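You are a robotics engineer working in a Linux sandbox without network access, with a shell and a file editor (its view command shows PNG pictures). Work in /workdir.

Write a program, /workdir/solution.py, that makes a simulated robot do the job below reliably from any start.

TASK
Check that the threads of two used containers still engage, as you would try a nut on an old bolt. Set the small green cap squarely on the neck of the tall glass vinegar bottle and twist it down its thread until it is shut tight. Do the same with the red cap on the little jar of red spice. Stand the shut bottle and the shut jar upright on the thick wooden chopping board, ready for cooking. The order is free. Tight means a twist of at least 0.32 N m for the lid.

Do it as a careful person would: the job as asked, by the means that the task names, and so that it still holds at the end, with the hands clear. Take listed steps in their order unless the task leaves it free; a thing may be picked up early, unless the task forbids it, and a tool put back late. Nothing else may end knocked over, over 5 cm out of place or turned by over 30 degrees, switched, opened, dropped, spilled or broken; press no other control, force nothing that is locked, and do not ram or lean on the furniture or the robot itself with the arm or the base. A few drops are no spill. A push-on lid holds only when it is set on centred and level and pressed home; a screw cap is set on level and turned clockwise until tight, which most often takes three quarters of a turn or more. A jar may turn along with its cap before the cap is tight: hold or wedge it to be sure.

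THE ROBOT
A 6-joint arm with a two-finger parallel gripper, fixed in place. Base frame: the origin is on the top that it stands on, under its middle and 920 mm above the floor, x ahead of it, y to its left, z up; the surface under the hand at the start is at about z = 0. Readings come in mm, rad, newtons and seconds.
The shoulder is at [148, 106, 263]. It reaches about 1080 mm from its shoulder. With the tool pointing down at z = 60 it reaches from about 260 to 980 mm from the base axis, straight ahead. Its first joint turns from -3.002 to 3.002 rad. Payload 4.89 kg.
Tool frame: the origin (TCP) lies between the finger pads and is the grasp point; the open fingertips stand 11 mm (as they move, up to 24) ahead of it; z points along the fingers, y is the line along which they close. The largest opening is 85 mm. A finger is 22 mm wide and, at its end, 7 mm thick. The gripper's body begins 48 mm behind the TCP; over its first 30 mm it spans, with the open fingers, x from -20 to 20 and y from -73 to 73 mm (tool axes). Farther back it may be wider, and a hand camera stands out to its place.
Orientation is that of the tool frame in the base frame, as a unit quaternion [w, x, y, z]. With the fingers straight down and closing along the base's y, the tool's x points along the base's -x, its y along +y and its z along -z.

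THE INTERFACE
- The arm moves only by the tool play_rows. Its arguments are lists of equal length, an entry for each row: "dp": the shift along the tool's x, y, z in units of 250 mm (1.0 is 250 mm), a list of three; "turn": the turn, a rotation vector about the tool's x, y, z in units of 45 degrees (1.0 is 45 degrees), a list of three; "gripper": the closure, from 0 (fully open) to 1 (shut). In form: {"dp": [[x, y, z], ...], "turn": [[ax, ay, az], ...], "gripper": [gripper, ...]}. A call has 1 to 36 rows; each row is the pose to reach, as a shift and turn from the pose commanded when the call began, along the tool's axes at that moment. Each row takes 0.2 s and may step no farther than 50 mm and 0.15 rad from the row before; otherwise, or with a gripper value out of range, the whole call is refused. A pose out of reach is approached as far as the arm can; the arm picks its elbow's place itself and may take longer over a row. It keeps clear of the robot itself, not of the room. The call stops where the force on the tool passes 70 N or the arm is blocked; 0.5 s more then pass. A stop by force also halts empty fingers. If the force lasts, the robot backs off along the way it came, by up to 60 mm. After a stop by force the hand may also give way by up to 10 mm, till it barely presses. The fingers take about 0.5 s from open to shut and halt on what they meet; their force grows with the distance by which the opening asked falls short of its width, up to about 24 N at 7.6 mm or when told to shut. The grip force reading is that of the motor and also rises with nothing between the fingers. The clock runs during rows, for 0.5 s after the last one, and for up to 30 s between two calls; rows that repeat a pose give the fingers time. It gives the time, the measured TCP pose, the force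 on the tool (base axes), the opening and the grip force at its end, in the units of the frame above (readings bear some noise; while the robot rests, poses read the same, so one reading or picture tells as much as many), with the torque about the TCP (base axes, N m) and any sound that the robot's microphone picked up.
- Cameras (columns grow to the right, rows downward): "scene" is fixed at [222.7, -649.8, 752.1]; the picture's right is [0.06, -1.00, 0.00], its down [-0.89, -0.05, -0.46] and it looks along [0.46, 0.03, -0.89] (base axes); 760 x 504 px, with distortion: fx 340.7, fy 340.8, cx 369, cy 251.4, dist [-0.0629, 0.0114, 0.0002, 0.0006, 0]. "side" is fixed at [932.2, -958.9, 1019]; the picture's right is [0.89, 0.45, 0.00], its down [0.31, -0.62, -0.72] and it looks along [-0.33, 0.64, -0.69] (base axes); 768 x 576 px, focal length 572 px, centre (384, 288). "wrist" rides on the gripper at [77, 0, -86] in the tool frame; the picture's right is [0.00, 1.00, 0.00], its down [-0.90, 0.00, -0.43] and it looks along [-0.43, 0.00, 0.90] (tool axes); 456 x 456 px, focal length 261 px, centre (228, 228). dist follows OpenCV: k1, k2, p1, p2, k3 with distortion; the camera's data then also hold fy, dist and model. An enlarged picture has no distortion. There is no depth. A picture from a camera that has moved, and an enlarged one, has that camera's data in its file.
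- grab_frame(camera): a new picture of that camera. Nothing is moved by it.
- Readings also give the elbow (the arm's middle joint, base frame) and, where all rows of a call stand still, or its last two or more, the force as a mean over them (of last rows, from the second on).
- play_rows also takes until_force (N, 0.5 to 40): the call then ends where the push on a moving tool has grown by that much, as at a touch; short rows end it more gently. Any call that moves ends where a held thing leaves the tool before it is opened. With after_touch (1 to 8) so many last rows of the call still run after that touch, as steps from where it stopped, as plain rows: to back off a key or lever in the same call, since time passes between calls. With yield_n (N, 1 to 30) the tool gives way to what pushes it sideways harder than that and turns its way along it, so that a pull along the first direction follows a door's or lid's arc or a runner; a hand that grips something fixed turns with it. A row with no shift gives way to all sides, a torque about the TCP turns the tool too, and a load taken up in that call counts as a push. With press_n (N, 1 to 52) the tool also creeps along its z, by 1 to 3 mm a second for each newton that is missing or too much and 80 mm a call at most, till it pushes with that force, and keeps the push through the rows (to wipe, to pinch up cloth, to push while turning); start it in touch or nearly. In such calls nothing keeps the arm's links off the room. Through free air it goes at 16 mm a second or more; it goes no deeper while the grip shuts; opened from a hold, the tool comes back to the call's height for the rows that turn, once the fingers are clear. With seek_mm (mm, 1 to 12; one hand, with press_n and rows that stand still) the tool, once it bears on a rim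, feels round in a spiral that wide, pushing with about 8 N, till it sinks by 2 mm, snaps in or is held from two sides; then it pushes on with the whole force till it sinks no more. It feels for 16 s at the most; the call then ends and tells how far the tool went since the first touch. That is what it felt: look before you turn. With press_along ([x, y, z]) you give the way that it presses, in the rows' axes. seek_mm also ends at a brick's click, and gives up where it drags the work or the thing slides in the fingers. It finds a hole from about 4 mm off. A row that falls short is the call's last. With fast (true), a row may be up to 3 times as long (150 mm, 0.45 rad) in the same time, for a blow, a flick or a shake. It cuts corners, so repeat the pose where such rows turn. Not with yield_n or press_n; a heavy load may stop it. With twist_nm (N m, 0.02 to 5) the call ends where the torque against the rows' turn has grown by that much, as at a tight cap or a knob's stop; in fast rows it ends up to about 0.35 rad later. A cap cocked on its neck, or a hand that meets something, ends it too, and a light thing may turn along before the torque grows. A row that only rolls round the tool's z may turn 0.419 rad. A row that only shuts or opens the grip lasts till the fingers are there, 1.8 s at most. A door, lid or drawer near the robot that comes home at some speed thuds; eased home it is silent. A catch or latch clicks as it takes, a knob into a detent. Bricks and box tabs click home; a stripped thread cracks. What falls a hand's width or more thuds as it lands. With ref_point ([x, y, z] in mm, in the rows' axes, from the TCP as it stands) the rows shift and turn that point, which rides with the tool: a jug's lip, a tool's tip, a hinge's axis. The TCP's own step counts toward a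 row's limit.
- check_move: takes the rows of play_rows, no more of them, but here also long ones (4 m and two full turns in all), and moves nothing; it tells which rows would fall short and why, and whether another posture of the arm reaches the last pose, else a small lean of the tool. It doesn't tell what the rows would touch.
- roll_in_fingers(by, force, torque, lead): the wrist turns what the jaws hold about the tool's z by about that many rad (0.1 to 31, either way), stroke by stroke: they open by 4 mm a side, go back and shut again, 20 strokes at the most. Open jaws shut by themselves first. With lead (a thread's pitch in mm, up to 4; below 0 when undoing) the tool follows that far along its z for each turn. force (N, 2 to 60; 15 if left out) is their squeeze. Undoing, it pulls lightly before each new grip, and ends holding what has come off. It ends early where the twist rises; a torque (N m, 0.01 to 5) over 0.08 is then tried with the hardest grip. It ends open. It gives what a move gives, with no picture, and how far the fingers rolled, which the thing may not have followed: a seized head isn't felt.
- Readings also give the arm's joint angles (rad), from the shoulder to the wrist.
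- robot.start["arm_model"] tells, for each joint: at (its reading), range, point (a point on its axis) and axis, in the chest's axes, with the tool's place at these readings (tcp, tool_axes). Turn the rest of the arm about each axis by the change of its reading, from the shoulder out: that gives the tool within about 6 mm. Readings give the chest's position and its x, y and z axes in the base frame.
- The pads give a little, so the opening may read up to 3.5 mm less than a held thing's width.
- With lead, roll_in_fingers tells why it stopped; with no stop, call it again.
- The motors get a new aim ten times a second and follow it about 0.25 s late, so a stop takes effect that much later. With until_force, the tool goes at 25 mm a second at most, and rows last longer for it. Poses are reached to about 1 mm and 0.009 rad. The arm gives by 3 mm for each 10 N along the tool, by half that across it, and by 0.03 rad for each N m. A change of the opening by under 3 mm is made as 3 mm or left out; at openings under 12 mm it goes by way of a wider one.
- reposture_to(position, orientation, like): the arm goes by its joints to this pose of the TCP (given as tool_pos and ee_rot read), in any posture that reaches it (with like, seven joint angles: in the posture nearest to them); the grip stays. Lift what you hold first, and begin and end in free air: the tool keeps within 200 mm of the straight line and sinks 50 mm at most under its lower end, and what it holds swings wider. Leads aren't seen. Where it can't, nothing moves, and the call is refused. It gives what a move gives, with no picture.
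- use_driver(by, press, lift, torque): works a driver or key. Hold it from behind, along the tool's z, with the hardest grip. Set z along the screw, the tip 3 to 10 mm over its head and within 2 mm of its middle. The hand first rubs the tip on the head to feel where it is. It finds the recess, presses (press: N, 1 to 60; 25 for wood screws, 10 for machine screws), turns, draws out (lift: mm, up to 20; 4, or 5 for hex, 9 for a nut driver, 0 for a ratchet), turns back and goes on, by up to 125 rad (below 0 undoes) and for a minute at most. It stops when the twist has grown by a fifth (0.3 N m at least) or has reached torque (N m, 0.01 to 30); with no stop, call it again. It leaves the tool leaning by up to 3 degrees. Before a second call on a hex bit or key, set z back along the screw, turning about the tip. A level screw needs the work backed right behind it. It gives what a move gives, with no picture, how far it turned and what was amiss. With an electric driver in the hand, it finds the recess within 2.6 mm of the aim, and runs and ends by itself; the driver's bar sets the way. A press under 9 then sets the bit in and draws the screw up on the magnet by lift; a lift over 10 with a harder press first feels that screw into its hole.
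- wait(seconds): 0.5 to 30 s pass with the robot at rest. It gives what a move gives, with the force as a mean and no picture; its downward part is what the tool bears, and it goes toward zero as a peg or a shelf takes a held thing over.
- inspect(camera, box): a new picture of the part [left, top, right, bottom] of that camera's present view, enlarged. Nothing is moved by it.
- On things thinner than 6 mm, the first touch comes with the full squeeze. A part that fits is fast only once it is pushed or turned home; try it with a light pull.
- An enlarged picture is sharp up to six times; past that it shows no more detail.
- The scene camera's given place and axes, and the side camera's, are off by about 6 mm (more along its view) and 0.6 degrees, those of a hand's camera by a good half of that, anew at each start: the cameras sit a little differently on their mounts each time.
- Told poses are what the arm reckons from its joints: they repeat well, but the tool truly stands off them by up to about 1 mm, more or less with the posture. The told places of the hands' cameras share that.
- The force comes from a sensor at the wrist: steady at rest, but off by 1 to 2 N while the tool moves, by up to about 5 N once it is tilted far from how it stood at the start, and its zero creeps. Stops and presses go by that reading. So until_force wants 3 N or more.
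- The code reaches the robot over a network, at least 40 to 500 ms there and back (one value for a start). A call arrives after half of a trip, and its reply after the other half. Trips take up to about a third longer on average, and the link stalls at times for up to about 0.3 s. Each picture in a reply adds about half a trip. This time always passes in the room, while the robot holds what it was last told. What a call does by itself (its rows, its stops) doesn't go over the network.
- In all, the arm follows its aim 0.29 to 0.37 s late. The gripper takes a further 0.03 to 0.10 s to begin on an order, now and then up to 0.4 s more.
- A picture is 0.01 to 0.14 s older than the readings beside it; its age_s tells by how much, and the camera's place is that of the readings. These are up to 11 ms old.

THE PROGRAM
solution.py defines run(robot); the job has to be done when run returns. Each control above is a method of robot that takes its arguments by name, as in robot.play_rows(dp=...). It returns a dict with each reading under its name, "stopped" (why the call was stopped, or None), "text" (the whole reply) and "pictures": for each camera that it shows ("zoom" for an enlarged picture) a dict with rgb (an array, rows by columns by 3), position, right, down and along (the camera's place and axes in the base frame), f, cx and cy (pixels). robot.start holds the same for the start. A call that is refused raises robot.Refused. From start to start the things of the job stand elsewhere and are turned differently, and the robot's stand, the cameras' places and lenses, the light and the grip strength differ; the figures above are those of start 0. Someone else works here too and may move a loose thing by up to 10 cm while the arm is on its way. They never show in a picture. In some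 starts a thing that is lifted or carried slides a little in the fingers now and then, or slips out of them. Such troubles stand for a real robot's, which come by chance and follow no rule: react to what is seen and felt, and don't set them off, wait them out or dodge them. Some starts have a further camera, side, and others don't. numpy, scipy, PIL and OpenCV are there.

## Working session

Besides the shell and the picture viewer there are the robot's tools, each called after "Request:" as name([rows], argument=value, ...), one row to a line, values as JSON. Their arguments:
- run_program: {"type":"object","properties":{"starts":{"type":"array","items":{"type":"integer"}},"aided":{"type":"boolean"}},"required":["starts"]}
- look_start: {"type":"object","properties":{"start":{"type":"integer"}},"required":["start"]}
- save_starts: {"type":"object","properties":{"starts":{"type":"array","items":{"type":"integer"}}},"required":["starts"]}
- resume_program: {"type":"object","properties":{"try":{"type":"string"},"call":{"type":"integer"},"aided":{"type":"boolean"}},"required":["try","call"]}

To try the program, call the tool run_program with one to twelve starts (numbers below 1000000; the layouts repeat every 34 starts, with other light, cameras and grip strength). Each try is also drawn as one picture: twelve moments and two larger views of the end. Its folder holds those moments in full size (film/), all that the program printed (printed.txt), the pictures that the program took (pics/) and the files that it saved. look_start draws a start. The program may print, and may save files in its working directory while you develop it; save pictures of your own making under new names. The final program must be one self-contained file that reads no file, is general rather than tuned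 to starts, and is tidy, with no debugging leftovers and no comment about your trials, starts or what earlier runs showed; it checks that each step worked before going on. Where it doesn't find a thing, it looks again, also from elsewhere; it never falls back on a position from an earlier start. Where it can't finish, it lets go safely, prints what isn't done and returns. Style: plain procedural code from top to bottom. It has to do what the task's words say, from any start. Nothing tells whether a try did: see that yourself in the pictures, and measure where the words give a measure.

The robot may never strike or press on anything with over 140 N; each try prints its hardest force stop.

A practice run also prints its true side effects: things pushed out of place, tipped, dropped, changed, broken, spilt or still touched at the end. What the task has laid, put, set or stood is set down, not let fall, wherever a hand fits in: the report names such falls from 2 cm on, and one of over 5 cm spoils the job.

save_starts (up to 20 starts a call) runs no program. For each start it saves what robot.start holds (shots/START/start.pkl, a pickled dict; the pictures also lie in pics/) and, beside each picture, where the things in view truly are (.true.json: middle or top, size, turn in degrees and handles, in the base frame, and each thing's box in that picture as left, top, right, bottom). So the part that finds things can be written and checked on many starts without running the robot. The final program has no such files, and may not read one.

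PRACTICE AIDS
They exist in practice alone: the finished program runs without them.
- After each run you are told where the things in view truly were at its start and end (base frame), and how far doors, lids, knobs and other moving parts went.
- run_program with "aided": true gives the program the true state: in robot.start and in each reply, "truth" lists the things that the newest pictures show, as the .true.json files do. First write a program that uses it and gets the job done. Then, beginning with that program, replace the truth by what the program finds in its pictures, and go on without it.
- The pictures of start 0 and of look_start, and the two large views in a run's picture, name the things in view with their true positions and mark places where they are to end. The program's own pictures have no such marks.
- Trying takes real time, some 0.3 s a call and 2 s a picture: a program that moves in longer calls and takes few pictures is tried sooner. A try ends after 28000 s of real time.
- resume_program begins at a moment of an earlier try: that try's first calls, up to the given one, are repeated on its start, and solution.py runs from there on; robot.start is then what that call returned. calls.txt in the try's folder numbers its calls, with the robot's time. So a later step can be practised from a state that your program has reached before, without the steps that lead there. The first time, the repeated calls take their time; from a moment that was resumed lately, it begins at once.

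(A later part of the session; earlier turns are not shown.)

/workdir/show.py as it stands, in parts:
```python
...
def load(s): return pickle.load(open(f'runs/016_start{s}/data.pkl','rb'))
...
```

Request:
run_program(starts=[0,1,2,3,5,6,7,8,10,13,14,17], aided=true)

```text
start 0: the program ran to its end; ended at 489 s after 322 calls; force stops 0; side effects: none; picture: runs/028_start0/film.png
truly, at the start (base frame, mm): vinegar bottle middle [1021.0, 5.0, 117.0], turned 128.0 degrees; spice jar middle [573.0, -82.0, 50.0], turned 140.0 degrees; chopping board middle [322.0, -460.0, 20.0], turned 180.0 degrees; peeled potato middle [469.0, -340.0, 63.0], turned -161.0 degrees; lid middle [680.0, -100.0, 9.0], turned 180.0 degrees
truly, at the end (base frame, mm): vinegar bottle middle [271.0, -302.0, 157.0], turned 70.0 degrees; spice jar middle [361.0, -287.0, 90.0], turned -16.0 degrees; chopping board middle [321.0, -462.0, 20.0], turned -180.0 degrees; lid middle [271.0, -302.0, 268.0], turned 12.0 degrees; lid middle [361.0, -287.0, 135.0], turned -149.0 degrees; peeled potato middle [468.0, -343.0, 63.0], turned -161.0 degrees; glass water bowl middle [331.0, -462.0, 83.0], turned -180.0 degrees
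Trying again: the red cap slipped out of the fingers
The spice jar is shut tight and stands on the board.
The vinegar bottle is shut tight and stands on the board.

start 1: the program ran to its end; ended at 580 s after 412 calls; force stops 0; side effects: none; picture: runs/028_start1/film.png
truly, at the start (base frame, mm): vinegar bottle middle [896.0, -61.0, 117.0], turned -171.0 degrees; spice jar middle [667.0, 4.0, 50.0], turned 143.0 degrees; chopping board middle [422.0, -460.0, 20.0], turned 180.0 degrees; peeled potato middle [569.0, -340.0, 63.0], turned -161.0 degrees; glass water bowl middle [432.0, -460.0, 83.0], turned 180.0 degrees; lid middle [530.0, -100.0, 9.0], turned 180.0 degrees
truly, at the end (base frame, mm): vinegar bottle middle [353.0, -304.0, 157.0], turned 131.0 degrees; spice jar middle [454.0, -290.0, 90.0], turned 13.0 degrees; chopping board middle [421.0, -463.0, 20.0], turned -180.0 degrees; lid middle [353.0, -304.0, 268.0], turned -7.0 degrees; lid middle [454.0, -290.0, 135.0], turned 110.0 degrees; peeled potato middle [567.0, -343.0, 63.0], turned -161.0 degrees; glass water bowl middle [431.0, -463.0, 83.0], turned -180.0 degrees
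truly, parts that move: cloth drawer slides from 0 (shut) to 350 (open) mm: 0 at the start, 0 to 0 on the way, 0 at the end
Trying again: the red cap slipped out of the fingers
Trying again: the cap of the spice jar is not tight yet
Trying again: the cap of the spice jar is not tight yet
The spice jar is shut tight and stands on the board.
The vinegar bottle is shut tight and stands on the board.

start 2: the program ran to its end; ended at 505 s after 349 calls; force stops 0; side effects: none; picture: runs/028_start2/film.png
truly, at the start (base frame, mm): vinegar bottle middle [960.0, 85.0, 117.0], turned -79.0 degrees; spice jar middle [675.0, 52.0, 50.0], turned 156.0 degrees; chopping board middle [422.0, -410.0, 20.0], turned 180.0 degrees
truly, at the end (base frame, mm): vinegar bottle middle [353.0, -254.0, 157.0], turned -136.0 degrees; spice jar middle [453.0, -239.0, 90.0], turned 30.0 degrees; chopping board middle [421.0, -411.0, 20.0], turned -180.0 degrees; lid middle [353.0, -254.0, 268.0], turned -12.0 degrees; lid middle [453.0, -239.0, 135.0], turned -53.0 degrees; peeled potato middle [570.0, -294.0, 63.0], turned -161.0 degrees; glass water bowl middle [432.0, -411.0, 83.0], turned -180.0 degrees
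Trying again: the green cap slipped out of the fingers
The spice jar is shut tight and stands on the board.
The vinegar bottle is shut tight and stands on the board.

start 3: the program ran to its end; ended at 500 s after 337 calls; force stops 0; side effects: none; picture: runs/028_start3/film.png
truly, at the start (base frame, mm): vinegar bottle middle [922.0, -94.0, 117.0], turned 154.0 degrees; spice jar middle [425.0, -10.0, 50.0], turned -149.0 degrees; chopping board middle [372.0, -460.0, 20.0], turned 180.0 degrees; lid middle [480.0, -100.0, 9.0], turned 180.0 degrees; peeled potato middle [519.0, -340.0, 63.0], turned -161.0 degrees
truly, at the end (base frame, mm): vinegar bottle middle [304.0, -303.0, 157.0], turned 135.0 degrees; spice jar middle [405.0, -289.0, 90.0], turned 105.0 degrees; chopping board middle [372.0, -460.0, 20.0], turned -180.0 degrees; lid middle [304.0, -303.0, 268.0], turned -131.0 degrees; lid middle [405.0, -289.0, 135.0], turned -131.0 degrees; peeled potato middle [518.0, -341.0, 63.0], turned -161.0 degrees; glass water bowl middle [382.0, -461.0, 83.0], turned -180.0 degrees
truly, parts that move: cloth drawer slides from 0 (shut) to 350 (open) mm: 0 at the start, 0 to 0 on the way, 0 at the end
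Trying again: the green cap slipped out of the fingers
Trying again: the cap of the vinegar bottle is not tight yet
The spice jar is shut tight and stands on the board.
The vinegar bottle is shut tight and stands on the board.

start 5: the program ran to its end; ended at 443 s after 305 calls; force stops 0; side effects: none; picture: runs/028_start5/film.png
truly, at the start (base frame, mm): vinegar bottle middle [1064.0, 48.0, 117.0], turned -124.0 degrees; spice jar middle [515.0, 127.0, 50.0], turned 37.0 degrees; chopping board middle [422.0, -410.0, 20.0], turned 180.0 degrees
truly, at the end (base frame, mm): vinegar bottle middle [359.0, -259.0, 157.0], turned 173.0 degrees; spice jar middle [459.0, -242.0, 90.0], turned -106.0 degrees; chopping board middle [421.0, -413.0, 20.0], turned -180.0 degrees; lid middle [359.0, -259.0, 268.0], turned -11.0 degrees; lid middle [459.0, -242.0, 135.0], turned -63.0 degrees; peeled potato middle [567.0, -294.0, 63.0], turned -161.0 degrees; glass water bowl middle [431.0, -413.0, 83.0], turned -180.0 degrees
truly, parts that move: cloth drawer slides from 0 (shut) to 350 (open) mm: 0 at the start, 0 to 0 on the way, 0 at the end
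Trying again: the vinegar bottle slipped out of the fingers
The spice jar is shut tight and stands on the board.
The vinegar bottle is shut tight and stands on the board.

start 6: the program ran to its end; ended at 507 s after 320 calls; force stops 0; side effects: none; picture: runs/028_start6/film.png
truly, at the start (base frame, mm): vinegar bottle middle [1058.0, -44.0, 117.0], turned -76.0 degrees; spice jar middle [636.0, -157.0, 50.0], turned 154.0 degrees; chopping board middle [422.0, -460.0, 20.0], turned 180.0 degrees; glass water bowl middle [432.0, -460.0, 83.0], turned -180.0 degrees; peeled potato middle [569.0, -340.0, 63.0], turned -161.0 degrees
truly, at the end (base frame, mm): vinegar bottle middle [357.0, -301.0, 157.0], turned -136.0 degrees; spice jar middle [458.0, -289.0, 90.0], turned 75.0 degrees; chopping board middle [422.0, -460.0, 20.0], turned -180.0 degrees; lid middle [357.0, -301.0, 268.0], turned -89.0 degrees; lid middle [458.0, -289.0, 135.0], turned -27.0 degrees; peeled potato middle [569.0, -341.0, 63.0], turned -161.0 degrees; glass water bowl middle [432.0, -461.0, 83.0], turned -180.0 degrees
truly, parts that move: cloth drawer slides from 0 (shut) to 350 (open) mm: 0 at the start, 0 to 0 on the way, 0 at the end
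Trying again: the spice jar has been moved
Trying again: the spice jar slipped out of the fingers
The spice jar is shut tight and stands on the board.
The vinegar bottle is shut tight and stands on the board.

start 7: the program ran to its end; ended at 475 s after 311 calls; force stops 0; side effects: none; picture: runs/028_start7/film.png
truly, at the start (base frame, mm): vinegar bottle middle [940.0, -45.0, 117.0], turned -65.0 degrees; spice jar middle [824.0, -2.0, 50.0], turned 133.0 degrees; chopping board middle [422.0, -460.0, 20.0], turned 180.0 degrees; glass water bowl middle [432.0, -460.0, 83.0], turned -180.0 degrees; potato middle [95.0, -448.0, 88.0], turned -85.0 degrees; potato middle [84.0, -375.0, 72.0], turned 136.0 degrees; potato middle [43.0, -475.0, 77.0], turned 123.0 degrees; peeled potato middle [569.0, -340.0, 63.0], turned -161.0 degrees; potato middle [-6.0, -397.0, 83.0], turned -88.0 degrees; large glass bowl middle [16.0, -408.0, 59.0], turned 180.0 degrees; potato middle [11.0, -361.0, 34.0], turned -175.0 degrees; potato middle [18.0, -430.0, 34.0], turned 171.0 degrees
truly, at the end (base frame, mm): vinegar bottle middle [357.0, -304.0, 157.0], turned -129.0 degrees; spice jar middle [457.0, -289.0, 90.0], turned 13.0 degrees; chopping board middle [421.0, -461.0, 20.0], turned -180.0 degrees; lid middle [357.0, -304.0, 268.0], turned -12.0 degrees; lid middle [457.0, -289.0, 135.0], turned -45.0 degrees; peeled potato middle [568.0, -341.0, 63.0], turned -161.0 degrees; glass water bowl middle [432.0, -461.0, 83.0], turned -180.0 degrees
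Trying again: the vinegar bottle slipped out of the fingers
The spice jar is shut tight and stands on the board.
The vinegar bottle is shut tight and stands on the board.

start 8: the program ran to its end; ended at 411 s after 285 calls; force stops 0; side effects: none; picture: runs/028_start8/film.png
truly, at the start (base frame, mm): vinegar bottle middle [1085.0, -131.0, 117.0], turned 64.0 degrees; spice jar middle [693.0, -9.0, 50.0], turned 120.0 degrees; chopping board middle [422.0, -460.0, 20.0], turned 180.0 degrees; peeled potato middle [569.0, -340.0, 63.0], turned -161.0 degrees; glass water bowl middle [432.0, -460.0, 83.0], turned -180.0 degrees; lid middle [530.0, -100.0, 9.0], turned 180.0 degrees
truly, at the end (base frame, mm): vinegar bottle middle [350.0, -302.0, 157.0], turned 4.0 degrees; spice jar middle [460.0, -289.0, 90.0], turned -23.0 degrees; chopping board middle [421.0, -462.0, 20.0], turned -180.0 degrees; lid middle [350.0, -302.0, 268.0], turned -92.0 degrees; lid middle [460.0, -289.0, 135.0], turned -72.0 degrees; peeled potato middle [568.0, -342.0, 63.0], turned -161.0 degrees; glass water bowl middle [431.0, -462.0, 83.0], turned -180.0 degrees
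Trying again: the spice jar slipped out of the fingers
The spice jar is shut tight and stands on the board.
The vinegar bottle is shut tight and stands on the board.

start 10: the program ran to its end; ended at 901 s after 577 calls; force stops 0; side effects: none; picture: runs/028_start10/film.png
truly, at the start (base frame, mm): vinegar bottle middle [1067.0, 6.0, 117.0], turned 110.0 degrees; spice jar middle [617.0, 103.0, 50.0], turned -18.0 degrees; chopping board middle [422.0, -410.0, 20.0], turned 180.0 degrees
truly, at the end (base frame, mm): vinegar bottle middle [447.0, -251.0, 157.0], turned 40.0 degrees; spice jar middle [617.0, 103.0, 50.0], turned -18.0 degrees; chopping board middle [422.0, -410.0, 20.0], turned 180.0 degrees; lid middle [615.0, 106.0, 103.0], turned 167.0 degrees
Trying again: the red cap slipped out of the fingers
Trying again: the spice jar is not in sight
Trying again: the spice jar is not in sight
Trying again: the spice jar is not in sight
Trying again: the spice jar is not in sight
Trying again: the spice jar is not in sight
Trying again: the spice jar is not in sight
Trying again: the spice jar is not in sight
Trying again: the spice jar is not in sight
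Trying again: the spice jar is not in sight
Trying again: the spice jar is not in sight
Trying again: the spice jar is not in sight
Trying again: the spice jar is not in sight
Trying again: the spice jar is not in sight
Trying again: the spice jar is not in sight
DEV ABORT

start 13: the program ran to its end; ended at 497 s after 347 calls; force stops 0; side effects: none; picture: runs/028_start13/film.png
truly, at the start (base frame, mm): vinegar bottle middle [1027.0, -16.0, 117.0], turned 85.0 degrees; spice jar middle [844.0, 12.0, 50.0], turned -18.0 degrees; chopping board middle [422.0, -460.0, 20.0], turned 180.0 degrees; lid middle [530.0, -100.0, 9.0], turned 180.0 degrees; peeled potato middle [569.0, -340.0, 63.0], turned -161.0 degrees
truly, at the end (base frame, mm): vinegar bottle middle [850.0, 9.0, 117.0], turned 85.0 degrees; spice jar middle [456.0, -290.0, 90.0], turned -170.0 degrees; chopping board middle [421.0, -463.0, 20.0], turned -180.0 degrees; lid middle [456.0, -290.0, 135.0], turned -74.0 degrees; peeled potato middle [568.0, -343.0, 63.0], turned -161.0 degrees; glass water bowl middle [431.0, -462.0, 83.0], turned -180.0 degrees
Trying again: the green cap slipped out of the fingers
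Trying again: the green cap is not in sight
Trying again: the green cap is not in sight
Trying again: the green cap is not in sight
Trying again: the green cap is not in sight
Trying again: the green cap is not in sight
Trying again: the green cap is not in sight
Trying again: the green cap is not in sight
The spice jar is shut tight and stands on the board.
The vinegar bottle is NOT known to be shut tight and does NOT stand on the board.

start 14: the program ran to its end; ended at 904 s after 517 calls; force stops 0; side effects: vinegar tipped; spilled 121 ml or g; spilled 95 ml, which were soaked up; vinegar/cap is still touched; something was spilt; picture: runs/028_start14/film.png
truly, at the start (base frame, mm): vinegar bottle middle [919.0, -71.0, 117.0], turned 63.0 degrees; spice jar middle [678.0, 54.0, 50.0], turned 78.0 degrees; chopping board middle [472.0, -460.0, 20.0], turned 180.0 degrees; glass water bowl middle [482.0, -460.0, 83.0], turned -180.0 degrees; potato middle [145.0, -448.0, 88.0], turned -85.0 degrees; potato middle [134.0, -375.0, 72.0], turned 136.0 degrees; peeled potato middle [619.0, -340.0, 63.0], turned -161.0 degrees; potato middle [93.0, -475.0, 77.0], turned 123.0 degrees
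truly, at the end (base frame, mm): vinegar bottle middle [993.0, -112.0, 33.0], turned 89.0 degrees; spice jar middle [494.0, -290.0, 90.0], turned -78.0 degrees; chopping board middle [471.0, -463.0, 20.0], turned -180.0 degrees; lid middle [790.0, -110.0, 49.0], turned 14.0 degrees; cloth drawer middle [900.0, -109.0, -139.0], slid to 0.0 (shut 0.0, open 350.0); peeled potato middle [619.0, -345.0, 63.0], turned -161.0 degrees; lid middle [494.0, -290.0, 135.0], turned -79.0 degrees; woven placemat middle [903.0, -441.0, 1.0], its own corners [[1097.0, -201.0, 1.0], [708.0, -201.0, 1.0], [708.0, -681.0, 1.0], [1097.0, -681.0, 1.0]], 100% lying open
truly, parts that move: cloth drawer slides from 0 (shut) to 350 (open) mm: 0 at the start, 0 to 0 on the way, 0 at the end
Trying again: the red cap has been moved
Trying again: the green cap has been moved
Trying again: a move fell short (out of reach)
Trying again: the vinegar bottle is not in sight
Trying again: the vinegar bottle is not in sight
Trying again: the vinegar bottle is not in sight
Trying again: the vinegar bottle is not in sight
Trying again: the vinegar bottle is not in sight
Trying again: the vinegar bottle is not in sight
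DEV ABORT

start 17: the program ran to its end; ended at 465 s after 283 calls; force stops 0; side effects: none; picture: runs/028_start17/film.png
truly, at the start (base frame, mm): vinegar bottle middle [925.0, 39.0, 117.0], turned -15.0 degrees; spice jar middle [635.0, -75.0, 50.0], turned 155.0 degrees; chopping board middle [372.0, -460.0, 20.0], turned 180.0 degrees; peeled potato middle [519.0, -340.0, 63.0], turned -161.0 degrees; glass water bowl middle [382.0, -460.0, 83.0], turned 180.0 degrees
truly, at the end (base frame, mm): vinegar bottle middle [301.0, -302.0, 157.0], turned -72.0 degrees; spice jar middle [402.0, -290.0, 90.0], turned 15.0 degrees; chopping board middle [371.0, -462.0, 20.0], turned -180.0 degrees; lid middle [301.0, -302.0, 268.0], turned 12.0 degrees; lid middle [402.0, -290.0, 135.0], turned -60.0 degrees; peeled potato middle [518.0, -342.0, 63.0], turned -161.0 degrees; glass water bowl middle [381.0, -462.0, 83.0], turned -180.0 degrees
Trying again: the red cap has been moved
Trying again: the vinegar bottle has been moved
The spice jar is shut tight and stands on the board.
The vinegar bottle is shut tight and stands on the board.
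```

```bash
cd /workdir; ./lg 14 . 170 | awk '/stand_on_board/{f=1} f' | grep -v hangs_free | head -24; echo; ./lg 10 . 190 | awk '/FAULT/{f=1} f' | head -22; echo; ./lg 13 . 190 | awk '/FAULT/{f=1} f' | head -9; ./lg 6 'fit_|SETB|feel|release|tighten' 150 | head -12
```

```text
 666 157 stand_on_board true [494, -290, 90] t0 cap [494, -290, 135] t0 turned 270 t=256
 666 FAULT shift green cap [-80. 50.]
 674 160 route (15, [([850., -110.])])
 698 173 close_on vinegar bottle gap 25.9 f 25.6 p [915.3 -71. 217.2] true [919, -71, 117] t0 cap [830, -100, 9] t0 turned 243
 698 173 take_leaning vineg [919.1 -71. ] e[0.1 -0. ]
 698 173 route (15, [([850., -110.])])
 709 177 feel True [846. -110.4 231.2] F [1.1, 1.9, -5.4]
 726 179 release gre [803, -109, 9] t0
 726 179 fetch true [993, -112, 33] t90 cap [803, -109, 9] t0 turned 274 t=290
 803 184 fit_outline reach 30 share 0.00 shift [12.4 21.8]
 820 186 centre_on SETBACK Hitch the green cap has been moved
 820 186 put_cap_on SETBACK Hitch the green cap has been moved
 820 186 fetch true [803, -109, 9] t0 t=303
 821 186 route (15, [([869.9, -80.4]), ([650., 10.])])
 874 190 fit_outline reach 30 share 0.37 shift [4.3 -25.6]
 883 192 fit_outline reach 125 share 0.28 shift [111.1 7.5]
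 908 195 fit_outline reach 125 share 0.37 shift [86.2 -25.6]
 915 196 locate SETBACK Setback a move fell short (out of reach)
 915 196 hover_over SETBACK Setback a move fell short (out of reach)
 915 196 fetch SETBACK Setback a move fell short (out of reach)
1019 211 survey red c None +1 | green [804. -108.] e[1. 1.] +1 | spice [495. -291.] e[1. -1.] +0 | vineg [870. -108.] e[-123. 4.] +1
1038 213 study_board [474. -249.6] 0.000 clutter 163 true [471, -463, 20]
1038 213 fetch true [803, -109, 9] t0 t=352
1040 213 route (15, [([880., -49.]), ([650., 10.])])

 148 FAULT drop red cap [616.8 103.4 175. ]
 157 45 hover_over SETBACK Setback the red cap slipped out of the fingers
 157 45 centre_on SETBACK Setback the red cap slipped out of the fingers
 157 45 put_cap_on SETBACK Setback the red cap slipped out of the fingers
 211 64 survey red c [639. 117.] e[24. 11.] +0 | green [777. -48.] e[-3. 2.] +0 | spice [636. 105.] e[19. 2.] +0 | vineg [1062. 9.] e[-5. 3.] +2
 220 66 study_board [426. -194.6] 0.002 clutter 98 true [422, -410, 20]
 229 69 patch_of None true [615, 106, 103]
 232 71 patch_of (([600. , 108.2]), ([19.1, 44.9]), np.float64(0.4475199864218963)) true [615, 106, 103]
 235 73 patch_of (([621.8, 91. ]), ([49.3, 25.2]), np.float64(0.18919900325676975)) true [615, 106, 103]
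 235 73 examine red c [621.8 91. ] e[6.8 -15. ] axis 1.7599953300516664 true {'centre': [615, 106, 103], 'tilt': 21, 'yaw': 167}
 242 75 fetch true [615, 106, 103] t21 t=115
 242 75 route (15, [([613. , 117.5]), ([470., 10.])])
 249 78 fit_outline reach 30 share 0.40 shift [-11.7 7.9]
 252 80 fit_outline reach 125 share 0.50 shift [-12.4 7.5]
 264 83 fit_outline reach 125 share 0.28 shift [-26.6 -14.1]
 264 83 locate SETBACK Setback the spice jar is not in sight
 264 83 hover_over SETBACK Setback the spice jar is not in sight
 264 83 fetch SETBACK Setback the spice jar is not in sight
 305 101 survey red c [636. 129.] e[21. 23.] +0 | green [780. -48.] e[0. 2.] +0 | spice None +0 | vineg [1065. 6.] e[-2. 0.] +3
 314 104 study_board [426. -194.5] 0.001 clutter 83 true [422, -410, 20]
 325 108 patch_of (([612.9, 105.6]), ([50.7, 36.8]), np.float64(0.1685969555114849)) true [615, 106, 103]
 327 110 patch_of (([616.8, 93.3]), ([49.6, 28.2]), np.float64(0.1478493493678704)) true [615, 106, 103]

 762 FAULT drop green cap [851.1 8.4 295. ]
 772 198 hover_over SETBACK Setback the green cap slipped out of the fingers
 772 198 centre_on SETBACK Setback the green cap slipped out of the fingers
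 772 198 put_cap_on SETBACK Setback the green cap slipped out of the fingers
 858 219 survey red c None +1 | green None +0 | spice [456. -288.] e[0. 2.] +0 | vineg [861. 12.] e[11. 3.] +0
 872 222 study_board [426. -247.7] 0.005 clutter 189 true [421, -463, 20]
 872 222 locate SETBACK Setback the green cap is not in sight
 872 222 examine SETBACK Setback the green cap is not in sight
 921 238 survey red c None +1 | green None +0 | spice [456. -291.] e[0. -1.] +0 | vineg [849. 9.] e[-1. 0.] +1
 135 41 fit_outline reach 30 share 0.82 shift [4.5 -6. ]
 170 53 feel True [636.4 -156.8 123.8] F [0.3, 0, -0.1]
 183 58 feel True [637.5 -156.9 124.1] F [-0.1, -0.2, 0.4]
 196 63 feel True [635.6 -155.7 124.3] F [0.2, 0.3, 0.7]
 210 68 feel True [635.6 -157.1 123.8] F [-0.8, 0.2, 0.2]
 225 73 feel True [636. -157.1 112.8] F [-0.4, -0.1, 0.6]
 253 78 release spi [637, -158, 50] t0 red [637, -158, 95] t0
 307 97 feel True [457. -205.6 84.9] F [-0.1, 0, 0.6]
 317 99 feel True [457.1 -226.6 87.3] F [-0.5, 1.4, -1.2]
 321 100 feel True [457.2 -226.4 85. ] F [-0.2, 0.5, 0.5]
 329 102 release spi [470, -222, 50] t0 red [470, -222, 95] t0
 478 126 tighten true [478, -222, 50] t0 cap [478, -222, 95] t0 turned 260 t=195
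```

View /workdir/runs/028_start14/film.png

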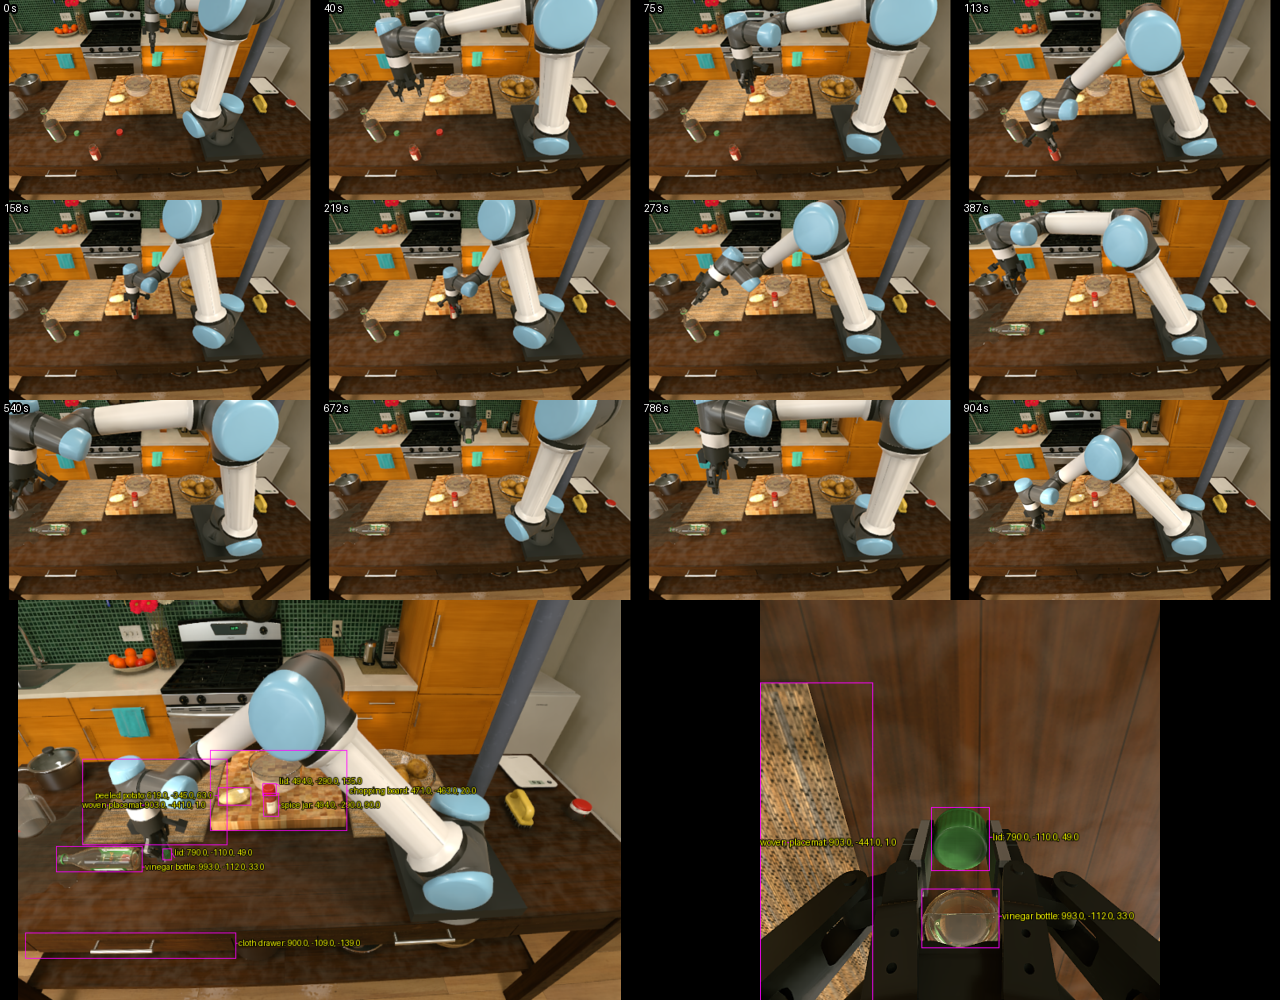

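```bash
cd /workdir && ./lg 6 . 140 | awk '/run_down/{f=1} f' | head -48;  python - <<'E'
import pickle
T=pickle.load(open('/workdir/runs/028_start13/data.pkl','rb'))[2]
print(T['green cap'])
E
```

```text
 249 76 run_down True true [636, -158, 50] t0 cap [636, -158, 95] t0 turned 246
 253 78 release spi [637, -158, 50] t0 red [637, -158, 95] t0
 256 80 put_cap_on true [637, -158, 50] t0 cap [637, -158, 95] t0 turned 246 t=127
 275 90 close_on spice jar gap 42.1 f 34.5 p [636.5 -158.3 69.6] true [636, -158, 50] t0 cap [637, -158, 95] t0 turned 246
 275 90 route (15, [([456.1, -204.8])])
 284 92 hangs_free True p [592.2 -170.3 84.4] dF [-0.1 -0.2 -1.9] M [0.02, -0.02, -0.01] true [592, -170, 65] t0 ca
 289 93 hangs_free False p [547. -182.2 85. ] dF [1.2 0.6 2.3] M [0.01, -0.04, 0.02] true [558, -180, 51] t5 ca
 298 95 hangs_free True p [502.1 -194.2 94.6] dF [0. 0.1 -2.1] M [-0.02, 0.02, 0.01] true [513, -192, 61] t4 ca
 302 96 hangs_free True p [457. -205.8 93.7] dF [-0.1 -0.2 -1.7] M [0.03, -0.01, 0] true [468, -204, 60] t4 ca
 307 97 feel True [457. -205.6 84.9] F [-0.1, 0, 0.6]
 317 99 feel True [457.1 -226.6 87.3] F [-0.5, 1.4, -1.2]
 321 100 feel True [457.2 -226.4 85. ] F [-0.2, 0.5, 0.5]
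 329 102 release spi [470, -222, 50] t0 red [470, -222, 95] t0
 329 102 wedge true [470, -222, 50] t0 cap [470, -222, 95] t0 turned 246 t=162
 366 111 move [457.3 -228.7 55.9] yaw -0.28 F [-1.8, 2.2, 15.1] Mz 0.03 95] t0 turned 246
 371 112 move [457.8 -228.9 55.4] yaw -0.28 F [-3.4, 3, 29] Mz 0.05 95] t0 turned 245
 375 113 move [458.3 -229.3 55.2] yaw -0.28 F [-6.8, 5, 45.8] Mz 0.06 95] t0 turned 245
 384 114 move [458.4 -229.4 55.1] yaw -0.36 F [-4.7, 9, 51.6] Mz 0.18 95] t0 turned 247
 395 115 move [459. -229.8 55.2] yaw -0.44 F [-4.4, 9.9, 48.7] Mz 0.14 95] t1 turned 248
 402 116 move [459.2 -228.9 55. ] yaw -0.52 F [-3.4, 16.1, 52.5] Mz 0.40 95] t1 turned 251
 408 117 move [459.2 -228.4 55. ] yaw -0.60 F [-2.5, 17.6, 50.1] Mz 0.49 95] t1 turned 254
 415 118 move [459.8 -227.2 55.1] yaw -0.68 F [-3.3, 19.2, 52.5] Mz 0.55 94] t1 turned 256
 420 119 move [459.8 -226.3 55.1] yaw -0.76 F [-0.1, 19.8, 50.1] Mz 0.52 95] t1 turned 257
 428 120 move [460.6 -225.5 54.9] yaw -0.84 F [0.1, 22, 49.2] Mz 0.56 95] t1 turned 258
 436 121 move [461.1 -224.7 54.9] yaw -0.92 F [2.7, 20.3, 52.2] Mz 0.57 95] t1 turned 259
 444 122 move [461.2 -223.9 55. ] yaw -1.00 F [5, 19.4, 48.4] Mz 0.56 95] t1 turned 260
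 452 123 move [461.9 -223.3 55.2] yaw -1.08 F [4.9, 20, 51.1] Mz 0.57 95] t1 turned 260
 461 124 move [462.2 -222.9 55.3] yaw -1.16 F [6.3, 20.3, 50.8] Mz 0.55 95] t1 turned 260
 468 125 move [462.4 -222.6 55.2] yaw -1.24 F [6.2, 19.3, 51] Mz 0.60 95] t2 turned 260
 478 126 tighten true [478, -222, 50] t0 cap [478, -222, 95] t0 turned 260 t=195
 491 131 fit_outline reach 16 share 0.61 shift [18.1 7.9]
 503 135 hover_over SETBACK Hitch the spice jar has been moved
 503 135 stand_on_board SETBACK Hitch the spice jar has been moved
 553 146 close_on spice jar gap 41.8 f 34.8 p [478.5 -222.7 69.7] true [478, -222, 50] t0 cap [478, -222, 95] t0 turned 261
 553 146 route (15, [([456.1, -214.4])])
 560 148 hangs_free True p [455.8 -215.3 84.8] dF [0.2 0.1 -1.4] M [0, -0.05, 0.01] true [456, -214, 65] t0 ca
 564 149 feel True [455.5 -215.4 69.6] F [-0.8, -0.1, 0.1]
 568 FAULT drop spice jar [455.5 -215.4 124.6]
 581 153 stand_on_board SETBACK Setback the spice jar slipped out of the fingers
 655 172 survey red c None +1 | green [777. -99.] e[-3. 1.] +1 | spice [456. -213.] e[0. 1.] +0 | vineg [1056. -42.] e[-2. 2.] +2
 670 174 study_board [426. -245.1] -0.002 clutter 154 true [422, -460, 20]
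 718 186 close_on spice jar gap 41.8 f 34.8 p [455.9 -214.5 70.6] true [456, -214, 50] t0 cap [456, -214, 95] t0 turned 260
 718 186 route (15, [([456.1, -211.7])])
 724 188 hangs_free True p [456.3 -212. 85.6] dF [-0.1 -0.6 -0.4] M [-0.06, 0, 0.01] true [457, -212, 50] t2 ca
 726 189 feel True [456.3 -211.6 85.6] F [-0.2, 0, 0.2]
 744 192 feel True [455.6 -288.9 125.8] F [-0.6, 0.4, 0.3]
 748 194 release spi [458, -289, 90] t0 red [458, -289, 135] t0
 748 194 stand_on_board true [458, -289, 90] t0 cap [458, -289, 135] t0 turned 260 t=304
{'name': 'lid', 'centre': [850.0, 9.0, 231.0], 'size': [32.0, 32.0, 18.0], 'yaw': 141.0, 'tilt': 0, 'foot_top_z': [222.0, 240.0]}
```

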